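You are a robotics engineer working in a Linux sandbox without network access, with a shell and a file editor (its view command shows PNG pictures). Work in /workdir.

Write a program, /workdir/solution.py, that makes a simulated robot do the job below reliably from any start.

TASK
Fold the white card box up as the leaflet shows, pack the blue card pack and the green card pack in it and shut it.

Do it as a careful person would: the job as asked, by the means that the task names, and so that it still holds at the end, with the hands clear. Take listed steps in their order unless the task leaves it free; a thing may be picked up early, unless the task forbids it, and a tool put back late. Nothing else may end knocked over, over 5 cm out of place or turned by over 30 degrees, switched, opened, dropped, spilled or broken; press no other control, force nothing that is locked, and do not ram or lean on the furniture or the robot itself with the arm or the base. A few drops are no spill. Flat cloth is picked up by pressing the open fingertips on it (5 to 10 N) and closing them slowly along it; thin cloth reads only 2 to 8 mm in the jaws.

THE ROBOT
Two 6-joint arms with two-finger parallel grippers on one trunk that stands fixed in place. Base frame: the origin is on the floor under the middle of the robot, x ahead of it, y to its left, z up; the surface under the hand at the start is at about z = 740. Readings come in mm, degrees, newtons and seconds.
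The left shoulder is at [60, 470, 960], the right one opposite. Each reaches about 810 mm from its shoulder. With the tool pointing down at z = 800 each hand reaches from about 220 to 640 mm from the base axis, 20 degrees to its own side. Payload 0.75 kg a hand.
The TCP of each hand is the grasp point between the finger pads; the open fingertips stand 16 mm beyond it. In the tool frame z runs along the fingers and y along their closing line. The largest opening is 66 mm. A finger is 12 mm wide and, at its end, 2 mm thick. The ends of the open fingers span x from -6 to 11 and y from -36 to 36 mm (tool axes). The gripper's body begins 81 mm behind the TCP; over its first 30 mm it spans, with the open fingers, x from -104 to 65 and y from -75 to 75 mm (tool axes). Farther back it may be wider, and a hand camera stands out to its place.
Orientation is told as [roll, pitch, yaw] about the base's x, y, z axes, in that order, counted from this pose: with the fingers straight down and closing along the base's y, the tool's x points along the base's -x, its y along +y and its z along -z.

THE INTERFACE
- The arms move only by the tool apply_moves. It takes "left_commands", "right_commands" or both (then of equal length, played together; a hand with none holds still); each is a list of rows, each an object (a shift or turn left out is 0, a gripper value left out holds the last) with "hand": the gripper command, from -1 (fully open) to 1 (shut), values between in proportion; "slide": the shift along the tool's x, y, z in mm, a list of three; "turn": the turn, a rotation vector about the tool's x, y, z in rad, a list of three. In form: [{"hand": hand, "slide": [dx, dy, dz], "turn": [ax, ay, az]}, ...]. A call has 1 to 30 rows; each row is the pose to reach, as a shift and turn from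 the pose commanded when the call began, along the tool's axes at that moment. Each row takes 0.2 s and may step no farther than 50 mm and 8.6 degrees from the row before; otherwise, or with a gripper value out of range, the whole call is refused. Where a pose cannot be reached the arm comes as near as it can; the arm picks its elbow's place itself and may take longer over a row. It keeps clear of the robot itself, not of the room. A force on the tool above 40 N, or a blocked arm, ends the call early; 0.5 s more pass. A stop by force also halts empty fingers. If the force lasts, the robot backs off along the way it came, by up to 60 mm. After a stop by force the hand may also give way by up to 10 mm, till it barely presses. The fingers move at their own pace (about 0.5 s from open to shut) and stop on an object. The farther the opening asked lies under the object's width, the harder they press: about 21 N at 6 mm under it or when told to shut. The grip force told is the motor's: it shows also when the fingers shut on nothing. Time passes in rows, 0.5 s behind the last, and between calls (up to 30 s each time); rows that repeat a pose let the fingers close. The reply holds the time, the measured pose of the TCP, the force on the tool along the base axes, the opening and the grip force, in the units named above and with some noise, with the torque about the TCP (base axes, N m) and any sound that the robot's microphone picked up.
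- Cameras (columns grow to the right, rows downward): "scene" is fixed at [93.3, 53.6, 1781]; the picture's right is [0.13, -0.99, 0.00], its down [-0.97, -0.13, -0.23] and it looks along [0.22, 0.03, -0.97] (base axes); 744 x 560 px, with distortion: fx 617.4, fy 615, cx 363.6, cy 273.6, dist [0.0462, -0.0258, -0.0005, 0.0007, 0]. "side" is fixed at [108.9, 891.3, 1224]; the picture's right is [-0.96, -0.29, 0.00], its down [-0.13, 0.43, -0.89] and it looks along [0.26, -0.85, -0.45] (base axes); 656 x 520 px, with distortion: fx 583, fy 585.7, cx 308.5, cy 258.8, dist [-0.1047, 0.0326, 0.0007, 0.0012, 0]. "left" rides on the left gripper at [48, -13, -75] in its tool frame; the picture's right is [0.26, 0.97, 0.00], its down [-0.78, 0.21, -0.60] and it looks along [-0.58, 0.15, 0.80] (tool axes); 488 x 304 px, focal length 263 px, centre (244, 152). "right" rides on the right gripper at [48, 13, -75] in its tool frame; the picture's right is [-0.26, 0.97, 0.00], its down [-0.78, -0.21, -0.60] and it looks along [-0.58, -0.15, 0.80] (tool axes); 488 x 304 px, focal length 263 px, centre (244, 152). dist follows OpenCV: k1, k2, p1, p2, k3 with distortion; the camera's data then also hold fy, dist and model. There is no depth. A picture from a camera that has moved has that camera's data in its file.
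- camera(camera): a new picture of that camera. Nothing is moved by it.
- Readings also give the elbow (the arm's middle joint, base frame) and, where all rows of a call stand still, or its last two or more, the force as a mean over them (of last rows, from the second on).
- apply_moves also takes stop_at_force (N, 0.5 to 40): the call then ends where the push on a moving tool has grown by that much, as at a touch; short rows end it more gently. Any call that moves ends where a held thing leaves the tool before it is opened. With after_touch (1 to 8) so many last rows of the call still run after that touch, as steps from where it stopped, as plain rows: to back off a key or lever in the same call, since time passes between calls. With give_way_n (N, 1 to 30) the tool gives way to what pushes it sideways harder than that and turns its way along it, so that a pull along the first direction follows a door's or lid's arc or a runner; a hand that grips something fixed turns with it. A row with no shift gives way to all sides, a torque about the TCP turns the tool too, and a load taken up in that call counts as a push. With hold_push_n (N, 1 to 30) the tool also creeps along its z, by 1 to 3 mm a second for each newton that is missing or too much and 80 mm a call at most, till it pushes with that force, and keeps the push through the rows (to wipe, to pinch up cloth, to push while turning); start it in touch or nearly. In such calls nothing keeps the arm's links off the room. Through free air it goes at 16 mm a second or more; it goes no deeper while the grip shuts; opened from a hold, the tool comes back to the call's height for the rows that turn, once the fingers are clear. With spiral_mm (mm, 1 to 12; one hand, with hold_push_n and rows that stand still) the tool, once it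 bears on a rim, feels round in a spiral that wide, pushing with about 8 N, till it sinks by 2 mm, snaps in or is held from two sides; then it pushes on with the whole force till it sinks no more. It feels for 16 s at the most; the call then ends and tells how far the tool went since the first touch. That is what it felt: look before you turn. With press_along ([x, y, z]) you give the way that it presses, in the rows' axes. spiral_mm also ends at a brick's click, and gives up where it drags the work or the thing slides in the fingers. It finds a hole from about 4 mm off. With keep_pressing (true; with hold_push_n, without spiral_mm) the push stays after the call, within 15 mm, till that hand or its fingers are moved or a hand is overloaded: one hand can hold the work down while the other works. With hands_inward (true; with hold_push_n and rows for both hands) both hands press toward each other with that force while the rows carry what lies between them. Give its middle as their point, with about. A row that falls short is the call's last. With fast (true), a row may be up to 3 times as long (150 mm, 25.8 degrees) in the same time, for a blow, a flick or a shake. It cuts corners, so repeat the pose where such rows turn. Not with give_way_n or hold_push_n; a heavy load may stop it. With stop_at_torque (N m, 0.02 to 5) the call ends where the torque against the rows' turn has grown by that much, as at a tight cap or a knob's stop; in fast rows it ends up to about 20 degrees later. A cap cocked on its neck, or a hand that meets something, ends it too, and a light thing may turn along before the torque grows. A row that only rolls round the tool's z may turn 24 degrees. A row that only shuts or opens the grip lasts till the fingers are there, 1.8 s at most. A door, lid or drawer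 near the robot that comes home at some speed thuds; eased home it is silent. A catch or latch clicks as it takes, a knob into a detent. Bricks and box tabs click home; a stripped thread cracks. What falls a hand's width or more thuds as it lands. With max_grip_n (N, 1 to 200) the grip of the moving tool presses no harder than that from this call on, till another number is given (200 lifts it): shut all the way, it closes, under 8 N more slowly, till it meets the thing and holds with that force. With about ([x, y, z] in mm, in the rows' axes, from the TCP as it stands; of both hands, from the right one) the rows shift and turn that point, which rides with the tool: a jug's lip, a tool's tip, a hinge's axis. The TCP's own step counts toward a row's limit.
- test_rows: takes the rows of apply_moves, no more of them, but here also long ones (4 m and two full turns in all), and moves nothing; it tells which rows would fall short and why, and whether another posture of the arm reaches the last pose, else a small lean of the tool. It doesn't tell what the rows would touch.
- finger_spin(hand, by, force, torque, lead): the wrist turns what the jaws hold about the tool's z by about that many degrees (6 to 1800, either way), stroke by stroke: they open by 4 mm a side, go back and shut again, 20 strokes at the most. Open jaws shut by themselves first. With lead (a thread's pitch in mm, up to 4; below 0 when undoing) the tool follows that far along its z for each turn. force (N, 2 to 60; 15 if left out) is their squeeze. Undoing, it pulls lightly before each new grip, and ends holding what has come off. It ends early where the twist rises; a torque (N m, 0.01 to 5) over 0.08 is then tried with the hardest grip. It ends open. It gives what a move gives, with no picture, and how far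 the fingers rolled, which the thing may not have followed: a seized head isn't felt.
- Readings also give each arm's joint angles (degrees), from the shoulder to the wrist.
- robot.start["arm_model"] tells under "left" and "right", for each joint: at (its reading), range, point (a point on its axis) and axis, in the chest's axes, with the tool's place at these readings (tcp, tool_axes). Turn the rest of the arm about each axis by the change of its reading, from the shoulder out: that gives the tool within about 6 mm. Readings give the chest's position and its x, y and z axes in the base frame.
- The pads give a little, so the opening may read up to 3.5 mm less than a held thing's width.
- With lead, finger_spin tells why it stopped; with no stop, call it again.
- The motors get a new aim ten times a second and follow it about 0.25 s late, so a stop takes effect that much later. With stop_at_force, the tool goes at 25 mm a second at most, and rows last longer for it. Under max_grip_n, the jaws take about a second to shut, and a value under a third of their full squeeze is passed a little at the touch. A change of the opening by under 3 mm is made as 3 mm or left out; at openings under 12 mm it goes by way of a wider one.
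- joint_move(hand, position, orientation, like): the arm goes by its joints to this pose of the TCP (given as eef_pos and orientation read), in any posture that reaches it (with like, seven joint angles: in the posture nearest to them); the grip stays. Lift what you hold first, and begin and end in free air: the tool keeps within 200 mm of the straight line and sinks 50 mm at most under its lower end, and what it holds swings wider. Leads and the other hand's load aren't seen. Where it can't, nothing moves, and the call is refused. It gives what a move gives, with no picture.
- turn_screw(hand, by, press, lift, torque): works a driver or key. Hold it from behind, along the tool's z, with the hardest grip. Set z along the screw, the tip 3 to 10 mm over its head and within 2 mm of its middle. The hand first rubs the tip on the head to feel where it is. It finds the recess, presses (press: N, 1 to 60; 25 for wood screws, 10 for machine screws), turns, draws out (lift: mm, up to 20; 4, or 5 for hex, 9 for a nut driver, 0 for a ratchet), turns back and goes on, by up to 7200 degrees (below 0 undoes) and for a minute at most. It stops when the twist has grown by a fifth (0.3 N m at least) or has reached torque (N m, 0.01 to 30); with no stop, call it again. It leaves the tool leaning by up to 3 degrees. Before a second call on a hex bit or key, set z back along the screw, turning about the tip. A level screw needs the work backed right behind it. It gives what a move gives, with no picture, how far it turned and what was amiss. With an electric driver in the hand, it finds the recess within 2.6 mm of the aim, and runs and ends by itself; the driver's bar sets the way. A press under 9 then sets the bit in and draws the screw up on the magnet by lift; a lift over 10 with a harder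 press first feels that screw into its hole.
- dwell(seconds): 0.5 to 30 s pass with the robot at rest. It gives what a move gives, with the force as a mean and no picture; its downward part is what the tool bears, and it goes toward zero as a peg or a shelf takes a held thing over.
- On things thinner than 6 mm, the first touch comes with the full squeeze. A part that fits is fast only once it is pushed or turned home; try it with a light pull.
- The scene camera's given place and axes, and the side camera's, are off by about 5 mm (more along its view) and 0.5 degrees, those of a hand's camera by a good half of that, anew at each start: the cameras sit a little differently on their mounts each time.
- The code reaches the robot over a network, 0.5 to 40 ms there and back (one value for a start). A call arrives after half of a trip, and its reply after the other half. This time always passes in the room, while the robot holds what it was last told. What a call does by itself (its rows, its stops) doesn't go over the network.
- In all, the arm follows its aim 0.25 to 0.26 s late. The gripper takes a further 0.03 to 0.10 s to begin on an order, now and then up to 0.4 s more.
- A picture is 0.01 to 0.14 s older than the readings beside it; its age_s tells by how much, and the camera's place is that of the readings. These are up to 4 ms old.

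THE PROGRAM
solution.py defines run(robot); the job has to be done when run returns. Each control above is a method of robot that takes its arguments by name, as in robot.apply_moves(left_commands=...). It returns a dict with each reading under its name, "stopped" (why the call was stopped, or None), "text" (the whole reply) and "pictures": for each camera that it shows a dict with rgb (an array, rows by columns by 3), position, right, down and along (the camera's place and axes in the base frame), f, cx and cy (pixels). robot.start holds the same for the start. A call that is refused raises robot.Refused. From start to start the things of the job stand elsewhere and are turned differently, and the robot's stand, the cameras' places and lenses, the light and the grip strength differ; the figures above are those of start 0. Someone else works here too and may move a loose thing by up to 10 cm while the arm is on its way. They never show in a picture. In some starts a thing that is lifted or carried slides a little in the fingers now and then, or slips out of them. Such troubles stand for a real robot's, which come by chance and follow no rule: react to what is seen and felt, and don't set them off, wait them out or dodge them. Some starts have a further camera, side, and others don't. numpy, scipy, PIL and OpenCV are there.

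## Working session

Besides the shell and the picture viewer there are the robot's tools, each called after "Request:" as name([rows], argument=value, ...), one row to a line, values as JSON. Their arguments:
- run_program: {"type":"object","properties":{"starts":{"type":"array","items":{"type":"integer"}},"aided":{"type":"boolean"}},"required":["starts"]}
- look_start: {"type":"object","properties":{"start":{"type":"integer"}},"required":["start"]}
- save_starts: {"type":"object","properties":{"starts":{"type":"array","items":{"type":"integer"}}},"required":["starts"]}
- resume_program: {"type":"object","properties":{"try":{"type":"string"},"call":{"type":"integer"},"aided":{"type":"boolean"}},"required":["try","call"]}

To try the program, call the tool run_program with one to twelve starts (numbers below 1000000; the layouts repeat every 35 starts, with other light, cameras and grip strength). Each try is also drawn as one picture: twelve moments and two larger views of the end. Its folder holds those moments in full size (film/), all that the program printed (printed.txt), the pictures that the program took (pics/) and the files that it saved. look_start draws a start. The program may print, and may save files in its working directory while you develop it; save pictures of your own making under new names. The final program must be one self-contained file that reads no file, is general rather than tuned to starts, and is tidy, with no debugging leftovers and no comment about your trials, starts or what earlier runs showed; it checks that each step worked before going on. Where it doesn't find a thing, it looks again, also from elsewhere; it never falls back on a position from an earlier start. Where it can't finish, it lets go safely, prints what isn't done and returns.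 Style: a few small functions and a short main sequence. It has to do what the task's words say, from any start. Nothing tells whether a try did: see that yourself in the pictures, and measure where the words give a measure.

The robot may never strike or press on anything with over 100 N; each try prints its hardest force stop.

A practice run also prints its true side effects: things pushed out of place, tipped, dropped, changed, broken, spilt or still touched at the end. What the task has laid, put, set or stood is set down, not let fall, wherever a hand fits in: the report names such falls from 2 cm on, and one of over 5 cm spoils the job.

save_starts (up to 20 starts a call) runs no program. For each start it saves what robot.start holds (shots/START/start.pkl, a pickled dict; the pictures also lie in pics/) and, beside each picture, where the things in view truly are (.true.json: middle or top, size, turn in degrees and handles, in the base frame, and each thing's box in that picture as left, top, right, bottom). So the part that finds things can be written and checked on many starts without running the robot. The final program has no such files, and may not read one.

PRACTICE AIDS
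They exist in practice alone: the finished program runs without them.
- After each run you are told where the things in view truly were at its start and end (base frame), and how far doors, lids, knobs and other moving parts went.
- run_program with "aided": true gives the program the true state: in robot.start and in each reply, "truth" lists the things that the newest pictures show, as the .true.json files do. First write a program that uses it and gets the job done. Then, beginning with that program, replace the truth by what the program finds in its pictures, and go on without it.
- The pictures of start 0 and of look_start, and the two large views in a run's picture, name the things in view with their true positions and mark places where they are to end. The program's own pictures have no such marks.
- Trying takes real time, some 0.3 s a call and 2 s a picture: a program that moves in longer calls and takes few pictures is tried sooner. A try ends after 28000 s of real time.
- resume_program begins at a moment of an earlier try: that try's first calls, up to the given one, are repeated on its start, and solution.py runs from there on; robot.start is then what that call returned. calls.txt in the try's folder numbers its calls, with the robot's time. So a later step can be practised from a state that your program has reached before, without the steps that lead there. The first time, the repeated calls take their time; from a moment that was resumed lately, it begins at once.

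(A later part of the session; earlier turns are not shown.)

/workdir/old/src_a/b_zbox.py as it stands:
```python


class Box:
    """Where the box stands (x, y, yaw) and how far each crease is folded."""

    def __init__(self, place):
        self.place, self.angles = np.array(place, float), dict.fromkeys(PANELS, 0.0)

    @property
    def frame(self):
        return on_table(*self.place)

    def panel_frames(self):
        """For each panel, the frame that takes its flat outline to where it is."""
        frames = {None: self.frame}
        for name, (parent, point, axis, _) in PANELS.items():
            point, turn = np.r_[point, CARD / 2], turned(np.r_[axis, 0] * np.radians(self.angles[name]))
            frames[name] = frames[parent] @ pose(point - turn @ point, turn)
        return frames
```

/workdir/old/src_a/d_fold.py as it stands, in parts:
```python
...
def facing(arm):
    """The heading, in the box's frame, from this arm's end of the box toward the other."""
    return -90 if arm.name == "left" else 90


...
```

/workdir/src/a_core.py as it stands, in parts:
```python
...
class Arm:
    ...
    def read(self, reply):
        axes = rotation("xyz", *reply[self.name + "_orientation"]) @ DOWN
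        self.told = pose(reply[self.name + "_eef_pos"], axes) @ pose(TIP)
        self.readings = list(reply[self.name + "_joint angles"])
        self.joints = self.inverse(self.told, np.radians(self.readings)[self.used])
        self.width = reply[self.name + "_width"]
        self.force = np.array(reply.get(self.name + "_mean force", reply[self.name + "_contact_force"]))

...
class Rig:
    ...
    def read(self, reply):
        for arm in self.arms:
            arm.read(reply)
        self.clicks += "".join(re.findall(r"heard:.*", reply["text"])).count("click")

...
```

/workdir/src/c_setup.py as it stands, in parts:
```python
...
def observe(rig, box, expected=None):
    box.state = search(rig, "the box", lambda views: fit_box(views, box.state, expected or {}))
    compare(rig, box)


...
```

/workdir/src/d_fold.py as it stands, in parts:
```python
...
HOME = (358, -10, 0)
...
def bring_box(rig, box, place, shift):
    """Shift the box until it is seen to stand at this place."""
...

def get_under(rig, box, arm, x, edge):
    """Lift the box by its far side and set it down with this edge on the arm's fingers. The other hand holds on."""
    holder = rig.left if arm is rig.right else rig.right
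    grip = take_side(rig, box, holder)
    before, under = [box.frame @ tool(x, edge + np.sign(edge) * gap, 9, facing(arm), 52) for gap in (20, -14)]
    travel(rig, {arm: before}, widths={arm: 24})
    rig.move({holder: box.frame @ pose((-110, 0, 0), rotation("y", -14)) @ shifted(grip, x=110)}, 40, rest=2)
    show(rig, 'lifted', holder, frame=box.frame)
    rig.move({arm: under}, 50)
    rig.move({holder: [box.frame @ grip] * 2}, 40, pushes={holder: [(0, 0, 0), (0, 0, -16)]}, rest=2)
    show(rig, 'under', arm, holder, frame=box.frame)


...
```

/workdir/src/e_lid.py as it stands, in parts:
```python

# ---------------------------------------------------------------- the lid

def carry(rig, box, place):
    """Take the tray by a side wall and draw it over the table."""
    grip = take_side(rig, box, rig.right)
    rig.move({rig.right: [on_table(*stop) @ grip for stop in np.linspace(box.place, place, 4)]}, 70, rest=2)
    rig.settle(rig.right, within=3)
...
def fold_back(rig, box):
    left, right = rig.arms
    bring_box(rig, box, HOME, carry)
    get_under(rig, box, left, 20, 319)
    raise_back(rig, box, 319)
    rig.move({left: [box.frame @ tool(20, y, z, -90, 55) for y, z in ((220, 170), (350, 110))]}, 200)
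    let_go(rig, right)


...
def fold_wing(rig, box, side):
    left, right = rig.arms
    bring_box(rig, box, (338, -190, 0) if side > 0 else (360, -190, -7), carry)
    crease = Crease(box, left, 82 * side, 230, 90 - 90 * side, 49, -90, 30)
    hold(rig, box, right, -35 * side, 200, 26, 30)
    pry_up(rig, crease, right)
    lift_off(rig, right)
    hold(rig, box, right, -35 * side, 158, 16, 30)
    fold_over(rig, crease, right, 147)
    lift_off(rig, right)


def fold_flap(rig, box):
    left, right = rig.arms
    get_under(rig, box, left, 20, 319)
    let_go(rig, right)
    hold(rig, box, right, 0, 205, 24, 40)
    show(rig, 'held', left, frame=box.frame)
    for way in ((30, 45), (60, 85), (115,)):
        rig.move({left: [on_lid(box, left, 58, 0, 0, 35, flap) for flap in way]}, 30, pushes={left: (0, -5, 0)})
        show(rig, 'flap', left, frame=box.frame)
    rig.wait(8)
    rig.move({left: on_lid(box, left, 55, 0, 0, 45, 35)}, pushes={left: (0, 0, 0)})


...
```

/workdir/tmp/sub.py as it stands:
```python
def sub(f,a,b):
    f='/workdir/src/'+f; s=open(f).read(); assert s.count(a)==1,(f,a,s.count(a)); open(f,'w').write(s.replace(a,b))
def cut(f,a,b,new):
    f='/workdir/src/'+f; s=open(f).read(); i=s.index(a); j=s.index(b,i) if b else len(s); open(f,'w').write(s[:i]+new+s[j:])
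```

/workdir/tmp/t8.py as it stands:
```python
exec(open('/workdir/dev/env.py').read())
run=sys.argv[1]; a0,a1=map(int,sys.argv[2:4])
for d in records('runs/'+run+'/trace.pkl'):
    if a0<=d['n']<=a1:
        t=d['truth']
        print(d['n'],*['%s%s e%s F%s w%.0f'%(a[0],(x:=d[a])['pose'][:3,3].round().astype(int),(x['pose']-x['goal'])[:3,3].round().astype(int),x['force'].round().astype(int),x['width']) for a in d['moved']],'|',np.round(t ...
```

```bash
cd /workdir && cat src/b_vision.py src/b_zbox.py
```

```text
# ---------------------------------------------------------------- the box
# Box frame: origin under the middle of the floor, y toward the lid, x toward the far side, z up.

CARD = 2.7
PACK = (85, 55, 17)


def mirrored(half):
    return half + [(-x, y) for x, y in reversed(half)]


def box_panels():
    """name: (parent, a point on the crease, the crease's axis, outline as it lies flat)"""
    panels = {
        "floor": (None, (0, 0), (0, 0), mirrored([(86.4, -74.1), (86.4, 74.1)])),
        "front": ("floor", (0, -74.1), (-1, 0), mirrored([(87.7, -132.1), (87.7, -74.1)])),
        "rim": ("front", (0, -132.1), (-1, 0), mirrored([(83.4, -138.9), (83.4, -132.1)])),
        "inner": ("rim", (0, -138.9), (-1, 0), mirrored(
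            [(29.5, -194.3), (33, -197.3), (62.5, -197.3), (66, -194.3), (81, -194.3), (83.4, -138.9)])),
        "back": ("floor", (0, 74.1), (1, 0), mirrored([(86.4, 74.1), (86.4, 132.1)])),
        "lid": ("back", (0, 132.1), (1, 0), mirrored([(82, 132.1), (82, 270.1)])),
        "flap": ("lid", (0, 270.1), (1, 0), mirrored([(76.5, 270.1), (65, 319.3)])),
    }
    wall = np.array([(86.4, -70.6), (144.4, -70.6), (144.4, 70.6), (86.4, 70.6)])
    ear = np.array([(89.5, 70.6), (142.3, 70.6), (142.3, 110), (131.5, 130), (89.5, 130)])
    wing = np.array([(82, 139), (91, 140.5), (100, 146), (110, 156.5), (121.5, 173.5), (131, 192.5),
                     (131, 243), (82, 262.5)])
    for name, side in (("far", 1), ("near", -1)):
        panels[name + " side"] = ("floor", (86.4 * side, 0), (0, -side), (wall * (side, 1))[::side])
        panels[name + " wing"] = ("lid", (82 * side, 0), (0, -side), (wing * (side, 1))[::side])
        for word, end in (("back", 1), ("front", -1)):
            outline = (ear * (side, end))[::side * end]
            panels[f"{name} {word} ear"] = (name + " side", (0, 70.6 * end), (end, 0), outline)
    return panels


PANELS = box_panels()


def inside(outline, points):
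    """Which of the 2-D points lie within the outline."""
    a = np.asarray(outline, float)
    b = np.roll(a, -1, axis=0)
    x, y = points[..., 0, None], points[..., 1, None]
    crossing = a[:, 0] + (y - a[:, 1]) * (b[:, 0] - a[:, 0]) / (b[:, 1] - a[:, 1] + 1e-9)
    return (((a[:, 1] > y) != (b[:, 1] > y)) & (x < crossing)).sum(-1) % 2 == 1


def on_blank(points):
    return np.any([inside(panel[3], points) for panel in PANELS.values()], axis=0)


def cut_edges(outline):
    """Points along a panel's cut edges, and the outward direction at each."""
    points, outward = [], []
    for a, b in zip(np.array(outline), np.roll(outline, -1, axis=0)):
        length = np.linalg.norm(b - a)
        along = (b - a) / length
        for distance in np.arange(4, length - 3, 4):
            points.append(a + distance * along)
            outward.append((along[1], -along[0]))
    points, outward = np.pad(points, ((0, 0), (0, 1))), np.pad(outward, ((0, 0), (0, 1)))
    cut = ~on_blank(points + 0.5 * outward)
    return points[cut], outward[cut]


def flat_marks():
    """What shows of the flat blank: its rim, and the slits and slots as dark lines."""
    points, outward = map(np.concatenate, zip(*[cut_edges(panel[3]) for panel in PANELS.values()]))
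    rim = ~on_blank(points + 5 * outward)
    lines = [(side * x, -67, 0, 0, 1, 0) for side in (1, -1) for x in range(32, 64, 3)]
    lines += [(side * x, end * y, 0, 1, 0, 0) for side in (1, -1) for x, end in ((88.6, -1), (88, 1))
              for y in range(77, 128, 3)]
    marks = np.r_[np.c_[points, outward][rim], lines]
    return marks[:, :3] + (0, 0, CARD), marks[:, 3:], np.arange(len(marks)) >= rim.sum()


def finger_marks():
    """Points on the open fingertips' outline as a hand camera sees it, and the outline's direction there."""
    lines = [((-3.3, 33, 0), (3.4, 33, 0), 1, np.linspace(0.15, 0.85, 5)),
             ((4.9, 34.2, 0), (10.3, 45.2, -26), 1, np.linspace(0.15, 1, 12)),
             ((-4.8, 33, 0), (-13.7, 35.3, -26), -1, np.linspace(0.15, 1, 12))]
    points = np.array([a + share * np.subtract(b, a) for a, b, _, shares in lines for share in shares])
    along = np.array([np.subtract(b, a) * sign / 10 for a, b, sign, shares in lines for _ in shares])
    return np.r_[points, points * (1, -1, 1)], np.r_[along, along * (-1, 1, -1)]


# ---------------------------------------------------------------- pictures

class Camera:
    """What is learnt of a camera: how it sits on its mount, how it shows white card, where it sees other white."""

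    def __init__(self, arm):
        self.arm, self.mount, self.white, self.backdrop = arm, np.zeros(6), None, False


class View:
    """A picture with the true place of its camera."""

    def __init__(self, picture, camera):
        self.camera, self.arm = camera, camera.arm
        self.rgb = cv2.GaussianBlur(np.asarray(picture["rgb"], np.float32), (0, 0), 0.8)
        brightest = self.rgb[self.rgb[..., 2] >= np.percentile(self.rgb[..., 2], 95)]
        self.white = np.median(brightest, axis=0) if camera.white is None else camera.white
        self.focal = np.array([picture["f"], picture.get("fy", picture["f"])])
        self.centre = np.array([picture["cx"], picture["cy"]]) - 0.5
        self.distortion = picture.get("dist", np.zeros(5))
        self.given = pose(picture["position"], np.transpose([picture[key] for key in ("right", "down", "along")]))
        if self.arm:
            self.joints, self.given = self.arm.joints, np.linalg.inv(self.arm.told) @ self.given
        self.place()

    def place(self):
        self.carrier = self.arm.forward(self.joints + self.arm.zero)[0] if self.arm else np.eye(4)
        self.frame = self.carrier @ self.given @ pose(self.camera.mount[:3], turned(self.camera.mount[3:]))

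    def project(self, points):
        local = (points - self.frame[:3, 3]) @ self.frame[:3, :3]
        x, y = np.moveaxis(np.clip(local[..., :2] / np.maximum(local[..., 2:], 1e-3), -3, 3), -1, 0)
        k1, k2, p1, p2, k3 = self.distortion
        r = np.minimum(x * x + y * y, 1.2)
        gain = 1 + r * (k1 + r * (k2 + r * k3))
        return self.centre + self.focal * np.stack([x * gain + 2 * p1 * x * y + p2 * (r + 2 * x * x),
                                                    y * gain + 2 * p2 * x * y + p1 * (r + 2 * y * y)], -1)

    def across(self, points, along):
        """Where points on an edge show, and the unit direction across that edge in the picture."""
        pixels = self.project(points)
        normals = (self.project(points + along) - pixels)[:, ::-1] * (1, -1)
        return pixels, normals / (np.linalg.norm(normals, axis=1, keepdims=True) + 1e-9)

    def from_above(self, image, xs, ys, z):
        """The image laid on a level grid: rows go with xs, columns with ys."""
        grid = np.stack(np.meshgrid(xs, ys, [z], indexing="ij"), -1)[:, :, 0]
        return cv2.remap(image, self.project(grid).astype(np.float32), None, cv2.INTER_LINEAR)

    def robot_mask(self):
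        red = self.rgb[..., 0]
        dark = np.uint8((red < 0.4 * np.percentile(red, 95)) & (red < 1.6 * self.rgb[..., 2] + 15))
        return cv2.dilate(cv2.morphologyEx(dark, cv2.MORPH_OPEN, np.ones((9, 9))), np.ones((7, 7)))

    def channels(self):
        """Red, green and blue, each 1 on white card."""
        return np.moveaxis((self.rgb + 4) / (self.white + 4), -1, 0)

    def card_or_table(self, dimmest=0.45):
        """+1 where the picture shows white card, -1 where it shows the wooden table, 0 elsewhere."""
        red, green, blue = self.channels()
        tint = np.log(red / blue)
        white = (np.abs(tint) < 0.28) & (blue > dimmest)
        return np.float32(white > self.camera.backdrop) - np.float32((red > 0.27) & (tint > 0.33) & (red > green))

    def coloured(self, colour):
        """1 where the picture shows the colour of this pack, glare or no glare."""
        red, green, blue = self.channels()
        own, other = (blue, green) if colour == "blue" else (green, blue)
        return np.float32((own - red > 0.09) & (own - other > 0.45 * (own - red)))


def sample(image, pixels, outside=np.nan):
    return map_coordinates(image, [pixels[..., 1], pixels[..., 0]], np.float32, order=1, cval=outside)


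def best_match(seen, xs, ys, shape, yaws):
    """Where on a level grid a shape fits best, as (x, y, yaw), and how well, 1 at the most."""
    middle, matches = len(shape) // 2, []
    for yaw in yaws:
        template = cv2.warpAffine(shape, cv2.getRotationMatrix2D((middle, middle), float(yaw), 1), shape.shape)
        _, score, _, (column, row) = cv2.minMaxLoc(cv2.matchTemplate(seen, template, cv2.TM_CCORR))
        matches.append((score / np.abs(shape).sum(), xs[row + middle], ys[column + middle], yaw))
    return np.array(max(matches)[1:]), max(matches)[0]


def find_blank(views):
    """The flat blank's place (x, y, yaw), by matching its shape on the table."""
    xs, ys, span = np.arange(-240, 1000, 4.0), np.arange(-640, 860, 4.0), np.arange(-360, 361, 4.0)
    seen = np.sum([view.from_above(view.card_or_table(), xs, ys, TABLE_Z + CARD) for view in views], axis=0)
    shape = np.float32(on_blank(np.stack(np.meshgrid(span, span, indexing="ij"), -1)))
    shape = 2 * shape - cv2.dilate(shape, np.ones((11, 11))) - 0.8 * cv2.erode(shape, np.ones((11, 11)))
    place, match = best_match(np.clip(seen, -1, 1), xs, ys, shape, range(-180, 180, 2))
    return fit_blank(views, place) if match > 0.3 else None


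def find_pack(views, colour, height=PACK[2]):
    """The place (x, y, yaw) of a pack whose top is at this height: first by its colour, then by its outline."""
    def footprint(step, margin=0):
        span = np.abs(np.arange(-60, 61, step))
        return np.float32(np.outer(span < PACK[0] / 2 + margin, span < PACK[1] / 2 + margin))

    def seen(images):
        return [view.from_above(image, xs, ys, TABLE_Z + height) for view, image in zip(views, images)]

    colours = [view.coloured(colour) for view in views]
    xs, ys = np.arange(120, 710, 4.0), np.arange(-600, 760, 4.0)
    shape = 2 * footprint(4) - footprint(4, 8)
    (x, y, _), match = best_match(np.max(seen(colours), 0), xs, ys, shape, range(0, 180, 15))
    if match < 0.12:
        return None
    xs, ys = x + np.arange(-90, 91, 1.0), y + np.arange(-90, 91, 1.0)
    outlined = [mask + np.minimum(view.card_or_table(), 0) for view, mask in zip(views, colours)]
    return best_match(np.sum(seen(outlined), 0), xs, ys, 2 * footprint(1) - footprint(1, 6), np.arange(0, 180, 1.5))[0]


def match_blank(view, place, reach):
    """Pair marks of the flat blank with the edges near them: (box points, pixels, normals)."""
    points, outward, is_line = FLAT_MARKS
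    frame = on_table(*place)
    world, outward = apply(frame, points), outward @ frame[:3, :3].T
    pixels, normals = view.across(world, np.cross(outward, (0, 0, 1)))
    shifts = np.arange(-reach, reach + 0.1, 0.25)
    wide = 1.5 + 2.5 * np.abs(np.sum((view.project(world + outward) - pixels) * normals, 1, keepdims=True))
    blue = view.rgb[..., 2] / np.percentile(view.rgb[..., 2], 95)

    def level(offset, image=blue):
        return sample(image, pixels[:, None] + normals[:, None] * (shifts + offset)[..., None])

    line = np.minimum(level(-wide), level(wide)) - (level(-wide / 3) + level(0 * wide) + level(wide / 3)) / 3
    score = np.where(is_line[:, None], line, level(-np.ones((1, 1))) - level(np.ones((1, 1))))
    score = np.nan_to_num(score) * (level(0 * wide, view.robot_mask()) == 0)
    found = score.max(1) > 0.12
    return points[found], (pixels + normals * shifts[score.argmax(1), None])[found], normals[found]


def match_fingers(view, reach):
    """Pair the open fingertips' outline with the edges near it: (tool points, pixels, normals)."""
    points, along = finger_marks()
    pixels, normals = view.across(apply(view.carrier, points), along @ view.carrier[:3, :3].T)
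    shifts = np.arange(-reach, reach, 0.1)
    spots = pixels[:, None] + normals[:, None] * shifts[:, None]
    red = np.sqrt(view.rgb[..., 0] + 10)
    score = np.nan_to_num(sample(red, spots + normals[:, None]) - sample(red, spots - normals[:, None]))
    score *= sample(red, spots - 3 * normals[:, None]) < 0.65 * red.max()
    found = score.max(1) > 1
    return points[found], (pixels + normals * shifts[score.argmax(1), None])[found], normals[found]


def misfit(view, frame, match):
    points, pixels, normals = match
    return np.sum((view.project(apply(frame, points)) - pixels) * normals, axis=1)


def fit_blank(views, place):
    """Refine the flat blank's place with the cameras taken as they are."""
    for reach in (10, 5, 3):
        matches = [match_blank(view, place, reach) for view in views]
        place = least_squares(
            lambda x: np.concatenate([misfit(v, on_table(*x), m) for v, m in zip(views, matches)] + [(x - place) / 50]),
            place, loss="cauchy", f_scale=reach / 4).x
    return place


def fit_rig(rig, views, place):
    """Fit joint zeros, camera mounts and the blank's place to views of the flat blank.

    Gives that place and the share of the marks that agree in the worst hand view.
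    """
    spread = np.array([[0.03, 0.02, 0.02, 0.05, 0.05, 0.05]] * 2 + [
        [3, 3, 3, 0.005, 0.005, 0.005] if camera.arm else [6, 6, 10, 0.01, 0.01, 0.01]
        for camera in rig.cameras.values()])

    def install(x):
        rig.left.zero, rig.right.zero, *mounts = x[3:].reshape(-1, 6) * spread
        for camera, mount in zip(rig.cameras.values(), mounts):
            camera.mount = mount
        for view in views:
            view.place()
        return place + x[:3]

    def errors(x):
        frame = on_table(*install(x))
        parts = [misfit(view, frame, match) for view, match in zip(views, blank)]
        parts += [misfit(view, view.carrier, match) for view, match in fingers]
        parts = np.concatenate(parts)
        return np.r_[np.sign(parts) * np.sqrt(np.log1p((parts * 6 / reach) ** 2)), x[:3] / 10, 2 * x[3:]]

    x = np.zeros(3 + spread.size)
    for reach in (45, 35, 25, 18, 12, 7, 4, 3):
        now = install(x)
        blank = [match_blank(view, now, reach if view.arm else min(reach, 10)) for view in views]
        fingers = [(view, match_fingers(view, min(reach, 22))) for view in views if view.arm]
        x = least_squares(errors, x, max_nfev=8).x
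    frame = on_table(*install(x))
    agree = [np.sum(np.abs(misfit(v, frame, m)) < 1.5) / (len(m[0]) + 10) for v, m in zip(views, blank) if v.arm]
    for arm in rig.arms:
        arm.goal = arm.pose
    return install(x), min(agree)


FLAT_MARKS = flat_marks()


# ---------------------------------------------------------------- following the box

def cut_lines(name):
    """A panel's cut edges, or the floor's slots, as pairs of end points."""
    if name == "floor":
        return np.array([[(side * 31, -67), (side * 64, -67)] for side in (1, -1)])
    corners = np.array(PANELS[name][3])
    lines = np.stack([corners, np.roll(corners, -1, axis=0)], 1)
    outward = (lines[:, 1] - lines[:, 0])[:, ::-1] * (1, -1)
    return lines[~on_blank(lines.mean(1) + outward / 200)]


SHAPES = {name: np.insert(np.r_[panel[3], cut_lines(name).reshape(-1, 2)], 2, CARD / 2, axis=1)
          for name, panel in PANELS.items()}
TRAY = {"front": 90.1, "rim": 93, "inner": 87, "far side": 90, "near side": 90,
        "far front ear": 90, "near front ear": 90}  # the angles that the locked front wall keeps


class Box:
    """Where the box stands (x, y, yaw) and how far each panel is folded, in degrees."""

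    def __init__(self, place):
        self.state = dict(zip(("x", "y", "yaw"), place)) | dict.fromkeys(PANELS, 0.0)

    @property
    def place(self):
        return np.array([self.state[key] for key in ("x", "y", "yaw")])

    @property
    def frame(self):
        return on_table(*self.place)

    def local(self, place):
        return apply(np.linalg.inv(self.frame), (*place[:2], TABLE_Z))[:2]

    def height_under(self, place):
        """How high the floor or the open lid is at this place; 0 beside them."""
        x, y = self.local(place)
        return (CARD + max(0, y - 74) * np.sin(np.radians(self.state["back"]))) * (abs(x) < 86 and -74 < y < 270)


def panel_shapes(state):
    """For each panel its corners, followed by the ends of its cut lines, in the base frame."""
    frames = {None: on_table(state["x"], state["y"], state["yaw"])}
    for name, (parent, point, axis, _) in PANELS.items():
        point, turn = np.array([*point, CARD / 2]), turned(np.multiply((*axis, 0), np.radians(state[name])))
        frames[name] = frames[parent] @ pose(point - turn @ point, turn)
    return {name: apply(frames[name], shape) for name, shape in SHAPES.items()}


class Evidence:
    """What one picture says, pixel by pixel, for the inside of the card, for its outside and for its cut edges."""

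    def __init__(self, view):
        self.view, self.card = view, view.card_or_table(dimmest=0.3)
        slope = np.hypot(*np.gradient(np.log(view.channels()[2] + 0.1)))
        edge = np.maximum(self.card, 0) + 5 * np.tanh(10 * cv2.GaussianBlur(slope, (0, 0), 0.8)) - 2
        outside = np.maximum(self.card, -0.2)  # lit from the table, it may take on the table's colour
        self.gains = self.card, outside, edge

    def drawing(self, shapes):
        """The box as this camera would see it, its parts numbered like the gains, and the window that it fills."""
        pixels = self.view.project(np.concatenate(list(shapes.values())))
        low = np.clip(pixels.min(0) - 12, 0, np.array(self.card.shape[::-1]) - 1).astype(int)
        window = np.s_[low[1]:max(int(pixels[:, 1].max()) + 12, 1), low[0]:max(int(pixels[:, 0].max()) + 12, 1)]
        pixels = dict(zip(shapes, np.split(np.int32(16 * (pixels - low)), np.cumsum([*map(len, shapes.values())]))))
        middles = {name: shape[:len(PANELS[name][3])].mean(0) for name, shape in shapes.items()}
        image = np.zeros(self.card[window].shape, np.uint8)
        for name in sorted(shapes, key=lambda name: (
                middles[name][2] > TABLE_Z + 22, -np.linalg.norm(middles[name] - self.view.frame[:3, 3]))):
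            outline, cuts = np.split(pixels[name], [len(PANELS[name][3])])
            cv2.fillPoly(image, [outline], 2 if cv2.contourArea(outline, oriented=True) > 0 else 1, shift=4)
            cv2.polylines(image, list(cuts.reshape(-1, 2, 2)), False, 3, shift=4)
        return image, window

    def score(self, shapes):
        image, window = self.drawing(shapes)
        return sum(gain[window][image == part].sum() for part, gain in enumerate(self.gains, 1))


def backdrop(view, box):
    """Where the view shows neither the table nor the box."""
    image, window = Evidence(view).drawing(panel_shapes(box.state))
    surface = view.card_or_table()
    other = surface >= 0
    other[window] &= cv2.dilate(np.uint8((image > 0) & (surface[window] > 0)), np.ones((9, 9))) == 0
    return other


def relocated(picture, state):
    """The state, slid to where its outline matches the picture best."""
    image, window = picture.drawing(panel_shapes(state))
    shape = np.float32(image > 0)
    region = np.pad(picture.card, 110)[window[0].start:, window[1].start:][:len(image) + 220, :image.shape[1] + 220]
    shift = cv2.minMaxLoc(cv2.matchTemplate(region, 2 * shape - cv2.dilate(shape, np.ones((15, 15))), cv2.TM_CCORR))[3]
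    pixels = picture.view.project(np.eye(3, k=-1) + (state["x"], state["y"], TABLE_Z))
    x, y = np.linalg.solve((pixels[1:] - pixels[0]).T, np.subtract(shift, 110))
    return state | {"x": state["x"] + x, "y": state["y"] + y}


def refined(state, steps, merit):
    """Nudge the state by these steps for as long as that makes it better."""
    best = merit(state)
    for size in (2, 2, 1, 1, 0.5, 0.25):
        for key, step in [*steps.items(), *((key, -step) for key, step in steps.items())]:
            while (score := merit(trial := state | {key: state[key] + size * step})) > best:
                state, best = trial, score
    return state


def fit_box(views, before, expected):
    """The state that explains the views best, for a box last seen as before and since folded toward expected."""
    evidence, hoped = [Evidence(view) for view in views], before | expected
    weights = [1] + [0.5] * len(views[1:])
    rigid = TRAY if before["front"] == TRAY["front"] else ()
    steps = {"x": 1, "y": 1, "yaw": 0.4} | {name: 2 for name in PANELS if hoped[name] and name not in rigid}

    def merit(state):
        if not all(-3 <= state[name] <= 96 for name in PANELS):
            return -np.inf
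        shapes = panel_shapes(state)
        surprise = sum(np.log1p(((state[name] - hoped[name]) / 6) ** 2) for name in PANELS)
        return np.dot(weights, [picture.score(shapes) for picture in evidence]) - 12 * surprise

    def located(share):
        guess = {key: before[key] + share * (hoped[key] - before[key]) for key in before}
        yaws = guess["yaw"] + np.arange(-30, 31, 3)
        return max((relocated(evidence[0], guess | {"yaw": yaw}) for yaw in yaws), key=merit)

    def fitted(state):
        for name in [name for name in expected if name in steps]:
            state = max([state] + [state | {name: angle} for angle in range(0, 97, 3)], key=merit)
        return refined(state, steps, merit)

    guesses = [refined(located(1), steps, merit)]
    if expected:
        guesses.append(fitted(max(map(located, (0, 0.5, 0.75, 1.25)), key=merit)))
    state = max(map(fitted, guesses), key=merit)
    area = np.dot(weights, [np.count_nonzero(picture.drawing(panel_shapes(state))[0]) for picture in evidence])
    note('   fit %.2f' % (merit(state) / area))
    return state if merit(state) > 0.4 * area else None
```

```bash
cd /workdir && python3 tmp/t8.py 064_start147 384 402 B lid flap | head -40; ls runs/064_start147 runs/064_start147/pics | head -80; cat dev/build.sh dev/final.sh dev/log.sh
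```

```text
384 l[330  -1 742] e[-1  2 -5] F[0 1 1] w61 | [359 -13 741] B=6 lid=-1 flap=59
385 l[331  -2 860] e[0 1 0] F[ 0  0 -2] w61 | [359 -13 741] B=6 lid=-1 flap=59
386 l[380 517 927] e[ 0 -3 -3] F[-2 -1  0] w61 r[ 380 -471  930] e[ 0 -1  0] F[3 0 0] w61 | [359 -13 741] lid=-1 flap=59
390 r[443 -25 772] e[-1 -2  0] F[-1 -2  1] w61 | [359 -13 741] B=6 lid=-1 flap=59
391 r[442 -25 771] e[-2 -2 -1] F[-2 -2  2] w2 | [357 -12 741] B=6 lid=-1 flap=59
392 l[380 275 750] e[-1 -4  1] F[-2 -1  5] w24 | [357 -12 741] B=2 lid=-3 flap=11
393 r[431 -25 813] e[ 1 -3 -6] F[ 4  5 -4] w4 | [347 -11 779] B=-8 lid=-4 flap=11
394 l[385 251 752] e[4 6 3] F[-4  5  7] w23 | [350 -14 778] B=-7 lid=-4 flap=21
395 r[443 -24 772] e[-1 -1  0] F[-1 -2 18] w2 | [357 -13 741] B=2 lid=-2 flap=23
396 r[445 -23 771] e[ 1  0 -1] F[-4 -4  1] w56 | [358 -12 741] B=2 lid=-2 flap=23
397 r[ 356 -112  769] e[-1  0  1] F[-2 -2  1] w66 | [358 -12 741] B=2 lid=-2 flap=23
398 r[357 -92 768] e[ 0 -1  0] F[-2 -2  3] w66 | [358 -12 741] B=2 lid=-2 flap=23
399 l[379 208 842] e[-1  2 -1] F[ 0  0 -2] w24 | [358 -12 741] B=2 lid=-2 flap=23
400 l[379 106 913] e[ 0 -1  5] F[-2  1  0] w24 | [358 -12 741] B=2 lid=-2 flap=23
401 l[377  58 914] e[-1  2  1] F[-2  2  1] w24 | [358 -12 741] B=2 lid=-2 flap=23
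402 l[359  71 839] e[ 0 -1  0] F[ 1 -1  1] w21 | [358 -12 741] B=2 lid=-2 flap=23
runs/064_start147:
calls.txt
cp_203.6_387.4_379.8.pkz
cp_297.2_383.6_380.7.pkz
cp_383.4_383.7_382.2.pkz
cp_440.7_386.6_380.4.pkz
cp_492.8_384.4_382.2.pkz
cp_570.1_385.2_380.8.pkz
cp_623.6_384.5_378.4.pkz
cp_660.4_385.5_379.8.pkz
cp_697.2_384.2_381.8.pkz
cp_70.1_381.7_379.4.pkz
cp_777.8_383.6_379.2.pkz
cp_855.2_385.5_380.2.pkz
cp_901.9_384.0_380.3.pkz
cp_945.7_384.1_380.5.pkz
cp_979.4_385.6_380.1.pkz
film
film.png
log.txt
pics
printed.txt
solution.py
trace.pkl
views.pkl

runs/064_start147/pics:
000_left.json
000_left.png
000_right.json
000_right.png
000_scene.json
000_scene.png
000_side.json
000_side.png
005_scene.json
005_scene.png
006_side.json
006_side.png
008_left.json
008_left.png
011_left.json
011_left.png
013_left.json
013_left.png
016_left.json
016_left.png
018_left.json
018_left.png
021_left.json
021_left.png
025_right.json
025_right.png
028_right.json
028_right.png
030_right.json
030_right.png
033_right.json
033_right.png
035_right.json
035_right.png
038_right.json
038_right.png
042_scene.json
042_scene.png
043_side.json
043_side.png
051_scene.json
051_scene.png
052_side.json
052_side.png
058_scene.json
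058_scene.png
059_side.json
059_side.png
066_scene.json
066_scene.png
067_side.json
067_side.png
074_scene.json
#!/bin/bash
# dev/build.sh experiment.py [number of steps] [run to resume] [call]
cd /workdir; (cat src/[a-y]_*.py dev/hooks.py $1; echo "COUNT = ${2:-99}; RESUME = '$3', '$4'") > solution.py; python3 -m py_compile solution.py
#!/bin/bash
cd /workdir; cat src/[a-y]_*.py | grep -vE '^\s*(show|note|compare|compare_pack)\(' > solution.py; python3 -m py_compile solution.py; wc solution.py; awk 'length>120{print FILENAME":"FNR": "length}' solution.py; python3 -m pyflakes solution.py 2>&1 | head
#!/bin/bash
# log of a run, naming each angle only where it changed
cd /workdir; python3 - "$@" <<'Q'
import sys,glob,re
runs=sorted(glob.glob('runs/*')); last=runs[-1][5:8]
pat=sys.argv[1] if len(sys.argv)>1 else ''
keep=sys.argv[2] if len(sys.argv)>2 else 'observe|FAIL|fail|!!|calib|offset|end|RETRY|pack|aside'
lo,hi=map(int,sys.argv[3:5]) if len(sys.argv)>4 else (0,9999)
for r in [r for r in runs if (r[5:8]==last and r.endswith('start'+pat if pat else '')) or (pat and r.endswith('/'+pat))]:
    print('=====',r); seen={}; n=0; fits=[]; cps=[]
    def f(m):
        k,v=m[1],int(m[2]); o=seen.get(k,0)
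        if abs(v-o)<2: return ''
        seen[k]=v; return m[0]
    def g(m):
        v=[int(x) for x in re.findall(r'-?\d+',m[0])]; o=seen.get('box',[0]*5)
        if max(abs(a-b) for a,b in zip(v,o))<2: return ''
        seen['box']=v; return m[0]
    for l in open(r+'/log.txt'):
        if m:=re.match(r'\d+',l): n=int(m[0])
        if l.startswith('   fit'): fits.append(float(l.split()[1])); continue
        if l.startswith('CHECK'): cps.append(l.split()[-3]); continue
        if re.search(keep,l) and lo<=n<=hi: print(re.sub(r' +',' ',re.sub(r'box\[[^\]]*\] \S+ t\d+',g,re.sub(r' (\w+)=(-?\d+)',f,l.rstrip()))).replace('observe ',''))
    print('checkpoints',*cps,'least fit',min(fits,default=0))
Q
```

```bash
cd /workdir && mkdir -p old/v7 && cp src/*.py old/v7/ && python3 - <<'Q'
exec(open('tmp/sub.py').read())
sub('d_fold.py','def get_under(rig, box, arm, x, edge):','def get_under(rig, box, arm, x, edge, depth=14):')
sub('d_fold.py','facing(arm), 52) for gap in (20, -14)]','facing(arm), 52) for gap in (20, -depth)]')
sub('e_lid.py','''    bring_box(rig, box, HOME, carry)
    get_under(rig, box, left, 20, 271)
''','''    if box.state["flap"] < 45:
        fold_flap(rig, box)
        observe(rig, box, {"flap": 68})
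    bring_box(rig, box, HOME, carry)
    get_under(rig, box, left, 20, 319, 62)
''')
sub('e_lid.py','''def fold_flap(rig, box):
    left, right = rig.arms
''','''def fold_flap(rig, box):
    left, right = rig.arms
    bring_box(rig, box, LID_PLACES[-1], carry)
''')
sub('e_lid.py','bring_box(rig, box, (338, -190, 0) if side > 0 else (360, -190, -7), carry)','bring_box(rig, box, LID_PLACES[side], carry)')
sub('e_lid.py','''# ---------------------------------------------------------------- the lid

''','''# ---------------------------------------------------------------- the lid

LID_PLACES = {1: (338, -190, 0), -1: (360, -190, -7)}  # where the box stands for work on the far and the near wing


''')
Q
dev/log.sh '' 'RETRY|FAIL|!!|without' | grep -v "click, click" | head -60; cat dev/x9.py; cat dev/hooks.py | head -150
```

```text
===== runs/064_start109
checkpoints 35 75 109 147 167 188 214 234 256 267 298 329 347 369 387 418 least fit 0.84
===== runs/064_start135
calib without side
checkpoints 33 75 106 135 154 174 197 216 236 246 275 304 321 349 363 393 least fit 0.97
===== runs/064_start140
calib without side
checkpoints 33 69 100 129 148 168 192 211 225 235 263 291 308 328 343 373 least fit 0.98
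===== runs/064_start141
checkpoints 35 75 109 147 167 188 214 234 256 267 297 328 346 372 388 419 least fit 0.95
===== runs/064_start142
calib without side
checkpoints 33 70 101 130 149 169 193 212 226 236 264 293 310 332 347 377 least fit 0.94
===== runs/064_start143
checkpoints 35 75 109 141 161 182 208 228 250 261 293 323 341 363 378 409 least fit 0.92
===== runs/064_start145
 !! call 194 ['stopped in row 8 (right hand): the held thing left the tool; the commanded pose is now the measured one']
checkpoints 35 77 111 143 163 184 214 234 256 267 298 328 346 371 387 418 least fit 0.99
===== runs/064_start147
RETRY None ['back', 'lid']
RETRY None ['back', 'lid']
RETRY None ['back', 'lid']
RETRY None ['back', 'lid']
FAILED not folded far enough: back, lid
checkpoints 35 87 121 153 173 194 219 239 254 265 296 328 346 370 389 least fit 0.92
===== runs/064_start148
calib without side
checkpoints 33 69 100 134 153 173 196 215 235 245 274 302 319 340 356 386 least fit 1.02
===== runs/064_start150
checkpoints 35 75 109 141 161 182 206 226 241 252 283 314 332 356 371 402 least fit 0.92
===== runs/064_start52
checkpoints 35 81 115 147 167 188 213 233 255 266 297 329 347 369 384 415 least fit 0.87
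===== runs/064_start72
checkpoints 35 76 110 142 162 183 207 227 242 253 285 315 333 355 371 402 least fit 0.93
def run(robot):
    rig, st = begin(robot); box = None
    try:
        if st is None:
            note('calib cameras', list(rig.cameras))
            if round(robot.start['left_eef_pos'][0] * 10) % 2: rig.cameras.pop('side', None); note('calib without side')
            box = find_box(rig); st = dict(state=box.state, next=0)
            if 'box' in TRUTH: rig.offset = box.place - true_place(rig); rig.offset[2] = 0; note('offset', rig.offset)
            checkpoint(rig, 'calibrated', **st)
        box = Box((0, 0, 0)); box.state = st['state']
        if st['next']: observe(rig, box)
        for i in range(st['next'], min(len(STEPS), st['next'] + COUNT)):
            do_step(rig, box, *STEPS[i][1:])
            checkpoint(rig, STEPS[i][0], state=box.state, next=i + 1)
        rig.robot.dwell(seconds=10); show(rig, 'end')
    except Failed as e:
        note('FAILED', e); show(rig, 'failed', *rig.arms, cams=['side', 'scene'])


# ================================================================ development hooks
import pickle, glob, os, json
np.set_printoptions(suppress=True, precision=1, linewidth=220)
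SH = {'white card box': 'box', 'wall top': 'rim', 'front wall': 'F', 'inner wall': 'in', 'right front ear': 'eFF', 'left front ear': 'eNF', 'right back ear': 'eFB', 'left back ear': 'eNB',
      'lid': 'lid', 'right side': 'SF', 'left side': 'SN', 'back wall': 'B', 'right lid wing': 'wF', 'left lid wing': 'wN', 'lid flap': 'flap'}
ORDER = 'SF SN eFF eNF eFB eNB F rim in B lid wF wN flap'.split()
TRUTH = {}
def note(*a):
    with open('log.txt', 'a') as f: print(*a, file=f)
def boxpts(x0, x1, y0, y1, z0, z1, d=8):
    g = np.stack(np.meshgrid(*[np.linspace(a, b, int((b - a) / d) + 2) for a, b in ((x0, x1), (y0, y1), (z0, z1))]), -1).reshape(-1, 3)
    return g[((g == [x0, y0, z0]) | (g == [x1, y1, z1])).any(1)]
BODY = np.concatenate([boxpts(-33, 35, -75, 75, -108, -76), boxpts(-108, -58, -22, 22, -143, -95), boxpts(-58, 22, -16, 16, -135, -108), boxpts(-30, 30, -38, 38, -200, -130)]) - TIP
def hand_points(arm, width):
    s = 13 if arm.name == 'right' else -13
    P = [BODY, boxpts(42, 66, s - 11, s + 13, -95, -69) - TIP]
    for z in np.arange(0, 93, 4.0):
        x0, x1 = np.interp(z, [0, 66, 75, 92], [-4.8, -28, -20, -20]), np.interp(z, [0, 26, 55, 64, 75, 92], [4.9, 10.3, 19, 28, 20, 20])
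        y0, y1 = 0.09 * min(z, 70), np.interp(z, [0, 26, 50, 70], [1.5, 12.2, 21, 25])
        for sg in (1, -1): P.append([(x, sg * (width / 2 + y), -z) for x in np.linspace(x0, x1, 5) for y in (y0, (y0 + y1) / 2, y1)])
    return np.concatenate(P)
def clearance(rig, poses=None, widths=None):
    from scipy.spatial import cKDTree
    P = [apply(poses[i] if poses else a.pose, hand_points(a, widths[i] if widths else a.width)) for i, a in enumerate(rig.arms)]
    out = {'hands': cKDTree(P[0]).query(P[1])[0].min()}
    for p, n in zip(P, 'LR'):
        out[n + 'plate'] = np.hypot(np.maximum(p[:, 0] - 176, 0), np.maximum(np.abs(p[:, 2] - 808) - 26, 0)).min()
        out[n + 'leaf'] = np.maximum((495 - p[:, 0]) * 0.81 + (p[:, 2] - 740) * 0.59, -115 - p[:, 1]).min()
        out[n + 'table'] = p[:len(BODY) + 60, 2].min() - 740
    return out
class Spy:
    def __init__(s, robot): s.r = robot; s.start = robot.start; s.Refused = robot.Refused; s.t = robot.start.get('t', 0); s.n = 0; s.seen = {}; s.take(robot.start)
    def take(s, r):
        if 't' in r: s.t = r['t']; s.seen = {}; s.last = {k: v for k, v in r.items() if k not in ('pictures', 'truth')}
        for t in r.get('truth', []):
            k = SH.get(t['name'].replace('white card box ', ''), t['name']); TRUTH[k] = s.seen[k] = t
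    def __getattr__(s, name):
        def call(**kw):
            r = getattr(s.r, name)(**kw); s.n += 1; s.take(r)
            if name != 'camera':
                extra = [l for l in r['text'].split('\n') if not l.startswith(('t:', 'left_', 'right_', 'chest', 'stops so', 'head pan')) and 'joints allow' not in l]
                if extra: note('   !! call', s.n, str(extra)[:330])
            return r
        return call
def angles(rig):
    s = rig.robot.seen; o = ''
    if 'box' in s: o = 'box%s %.0f t%.0f ' % (np.array(s['box']['centre']).astype(int), s['box']['yaw'], s['box'].get('tilt', 0))
    return o + ' '.join('%s=%.0f' % (k, s[k]['now']) for k in ORDER if k in s and abs(s[k]['now']) > 0.9)
def show(rig, tag, *arms, cams=(), frame=None):
    for c in cams:
        if c in rig.cameras: rig.look(c)
    F = np.linalg.inv(frame) if frame is not None else pose((0, 0, -740))
    o = '%d %s' % (rig.robot.n, tag)
    for a in arms:
        o += ' %s%s e%s F%s w%.0f' % (a.name[0].upper(), (F @ a.pose)[:3, 3], F[:3, :3] @ (a.pose - a.goal)[:3, 3], a.force.round().astype(int), a.width)
    note(o, '|', angles(rig))
_send = Rig.send
def send(rig, *a):
    ok = _send(rig, *a)
    c = {k: int(v) for k, v in clearance(rig).items() if v < 8}
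    if c: note('   near', rig.robot.n, c)
    with open('trace.pkl', 'ab') as f:
        pickle.dump(dict(n=rig.robot.n, t=rig.robot.t, truth=dict(rig.robot.seen), moved=[x.name for x in a[0]], **{x.name: {k: getattr(x, k) for k in 'joints zero goal_joints drag trim push force width goal pose command'.split()} for x in rig.arms}), f)
    return ok
Rig.send = send
SAVED = {}
_look = Rig.look
def look(rig, name):
    v = _look(rig, name); v.n = rig.robot.n
    with open('views.pkl', 'ab') as f:
        pickle.dump(dict(n=v.n, name=name, white=v.white, backdrop=np.packbits(v.camera.backdrop) if np.any(v.camera.backdrop) and not SAVED.get(name) and not SAVED.update({name: 1}) else None, frame=v.frame, carrier=v.carrier, truth=dict(rig.robot.seen), arms=[(a.joints + a.zero, a.width) for a in rig.arms]), f)
    return v
Rig.look = look
def checkpoint(rig, tag, **extra):
    r = rig.robot.dwell(seconds=0.5)
    d = dict(arms=[dict(a.__dict__) for a in rig.arms], cameras={k: (c.mount, c.white, c.backdrop) for k, c in rig.cameras.items()}, extra=extra, n=rig.robot.n, truth=TRUTH, more={k: v for k, v in rig.__dict__.items() if k not in ('robot', 'arms', 'left', 'right', 'cameras', 'views')})
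    import gzip; pickle.dump(d, gzip.open('cp_%.1f_%.1f_%.1f.pkz' % (r['t'], r['left_eef_pos'][0], r['right_eef_pos'][0]), 'wb'))
    note('CHECKPOINT', tag, 'call', rig.robot.n, 't', r['t'])
def begin(robot):
    import gzip
    spy = Spy(robot); r = robot.start
    if r['t'] == 0: return Rig(spy), None
    d = next(d for f in glob.glob('/workdir/runs/%s/cp_*.pkz' % RESUME[0]) if (d := pickle.load(gzip.open(f, 'rb')))['n'] == int(RESUME[1])); note('resumed', RESUME)
    rig = Rig.__new__(Rig); rig.views = []; rig.__dict__.update(d['more']); rig.robot = spy; spy.n = d['n']; rig.adrift = True
    for k, v in d['truth'].items(): TRUTH.setdefault(k, v)
    rig.left, rig.right = rig.arms = Arm.__new__(Arm), Arm.__new__(Arm)
    for a, s in zip(rig.arms, d['arms']): a.opening = OPEN; a.__dict__.update(s); a.read(r)
    rig.cameras = {k: Camera(getattr(rig, k, None)) for k in d['cameras']}
    for k, c in rig.cameras.items(): c.mount, c.white, c.backdrop = d['cameras'][k]
    return rig, d['extra']
def true_place(rig):
    b = TRUTH['box']; ys = [b['yaw']]
    if 'B' in rig.robot.seen: ys.append(np.degrees(np.arctan2(TRUTH['B']['axis'][1], TRUTH['B']['axis'][0])))
    return np.array([b['centre'][0], b['centre'][1], np.mean(ys)]) + getattr(rig, 'offset', 0)
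LONG = dict(SF='far side', SN='near side', eFF='far front ear', eNF='near front ear', eFB='far back ear', eNB='near back ear', F='front', rim='rim', B='back', lid='lid', wF='far wing', wN='near wing', flap='flap'); LONG['in'] = 'inner'
def compare(rig, box):
    o = '%d observe %s' % (rig.robot.n, box.place)
    s = rig.robot.seen
    if 'box' in s and hasattr(rig, 'offset'): o += ' err%s' % (box.place - true_place(rig))
    note(o, ' '.join('%s:%.0f%s' % (k, box.state[LONG[k]], '/%.0f' % s[k]['now'] if k in s else '') for k in ORDER if abs(box.state[LONG[k]] - LAST.get(k, 0)) > 5 or k in s and abs(box.state[LONG[k]] - s[k]['now']) > 7))
    LAST.update({k: box.state[LONG[k]] for k in ORDER})
LAST = {}
def compare_pack(rig, colour, place, tag=''):
    t = rig.robot.seen.get(colour + ' card pack')
    if place is None: return note(rig.robot.n, 'pack', colour, tag, 'not found')
    if tag or np.abs(place - LAST.get(colour, 0))[:2].max() > 6:
        note(rig.robot.n, 'pack', colour, tag, place, 'err%s' % ((place - (*t['centre'][:2], t['yaw']) - rig.offset + 90) % 180 - 90) if t else '')
    LAST[colour] = place
```

```bash
cd /workdir && cat > dev/x10.py <<'Q'
_gu = get_under; FIRST = [1]
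def get_under(rig, box, arm, x, edge, depth=14):
    if depth > 20 and FIRST:
        FIRST.pop(); return _gu(rig, box, arm, x, 271)
    return _gu(rig, box, arm, x, edge, depth)
Q
cat dev/x9.py >> dev/x10.py; dev/build.sh dev/x10.py 99 064_start147 389
```

```text
(no output)
```

Request:
resume_program(try="064_start147", call=389, aided=true)

```text
start 147: the program ran to its end; ended at 1237 s after 98 calls; force stops 0; side effects: none; picture: runs/065_start147/film.png
truly, at the start (base frame, mm): white card box middle [408.0, 55.0, 741.0], turned 17.0 degrees; blue card pack middle [289.0, -299.0, 748.0], turned -179.0 degrees; white card box inside top [408.0, 57.0, 743.0], turned 17.0 degrees; green card pack middle [373.0, 500.0, 748.0], turned -140.0 degrees; white card box left front ear middle [328.0, -75.0, 741.0], turned to -0.0 degrees (shut 90.0, open 0.0); white card box front wall middle [439.0, -43.0, 741.0], turned to -0.0 degrees (shut 90.0, open 0.0); white card box left side middle [298.0, 21.0, 741.0], turned to -0.0 degrees (shut 90.0, open 0.0); white card box wall top middle [449.0, -74.0, 741.0], turned to -0.0 degrees (shut 90.0, open 0.0); white card box inner wall middle [458.0, -105.0, 741.0], turned to -0.0 degrees (shut 90.0, open 0.0); white card box lid flap middle [321.0, 337.0, 741.0], turned to 0.0 degrees (shut 90.0, open 0.0); white card box right lid wing middle [447.0, 281.0, 741.0], turned to 0.0 degrees (shut 90.0, open 0.0); white card box lid middle [349.0, 247.0, 741.0], turned to -0.0 degrees (shut 90.0, open 0.0); white card box back wall middle [378.0, 154.0, 741.0], turned to -0.0 degrees (shut 90.0, open 0.0); white card box left lid wing middle [249.0, 220.0, 741.0], turned to 0.0 degrees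 (shut 90.0, open 0.0); white card box left back ear middle [269.0, 117.0, 741.0], turned to 0.0 degrees (shut 90.0, open 0.0); white card box right back ear middle [489.0, 185.0, 741.0], turned to 0.0 degrees (shut 90.0, open 0.0)
truly, at the end (base frame, mm): white card box middle [359.0, -22.0, 741.0], turned 1.0 degrees; green card pack middle [328.0, -17.0, 751.0], turned 92.0 degrees; corner carton middle [710.0, -405.0, 762.0], turned -94.0 degrees; white card box wall top middle [360.0, -93.0, 799.0], turned to 94.0 degrees (shut 90.0, open 0.0); wax tin middle [710.0, -300.0, 767.0], turned -79.0 degrees; white card box front wall middle [360.0, -96.0, 771.0], turned to 89.5 degrees (shut 90.0, open 0.0); white card box inner wall middle [360.0, -89.0, 770.0], turned to 85.3 degrees (shut 90.0, open 0.0); white card box lid flap middle [360.0, -85.0, 775.0], turned to 87.9 degrees (shut 90.0, open 0.0); chalk tub middle [790.0, 580.0, 777.0], turned -96.0 degrees
truly, parts that move: white card box left front ear turns from 90 (shut) to 0 (open) degrees: -0 at the start, -5.2 to 172 on the way, 89.6 at the end; white card box front wall turns from 90 (shut) to 0 (open) degrees: -0 at the start, -0 to 90.7 on the way, 89.5 at the end; white card box left side turns from 90 (shut) to 0 (open) degrees: -0 at the start, -0 to 137.3 on the way, 89.7 at the end; white card box wall top turns from 90 (shut) to 0 (open) degrees: -0 at the start, -0.1 to 96.6 on the way, 94 at the end; white card box inner wall turns from 90 (shut) to 0 (open) degrees: -0 at the start, -0.1 to 110.1 on the way, 85.3 at the end; white card box lid flap turns from 90 (shut) to 0 (open) degrees: 0 at the start, 0 to 120.2 on the way, 87.9 at the end; white card box right lid wing turns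 from 90 (shut) to 0 (open) degrees: 0 at the start, 0 to 149.4 on the way, 88.9 at the end; white card box lid turns from 90 (shut) to 0 (open) degrees: -0 at the start, -3.2 to 91.2 on the way, 91.2 at the end
```

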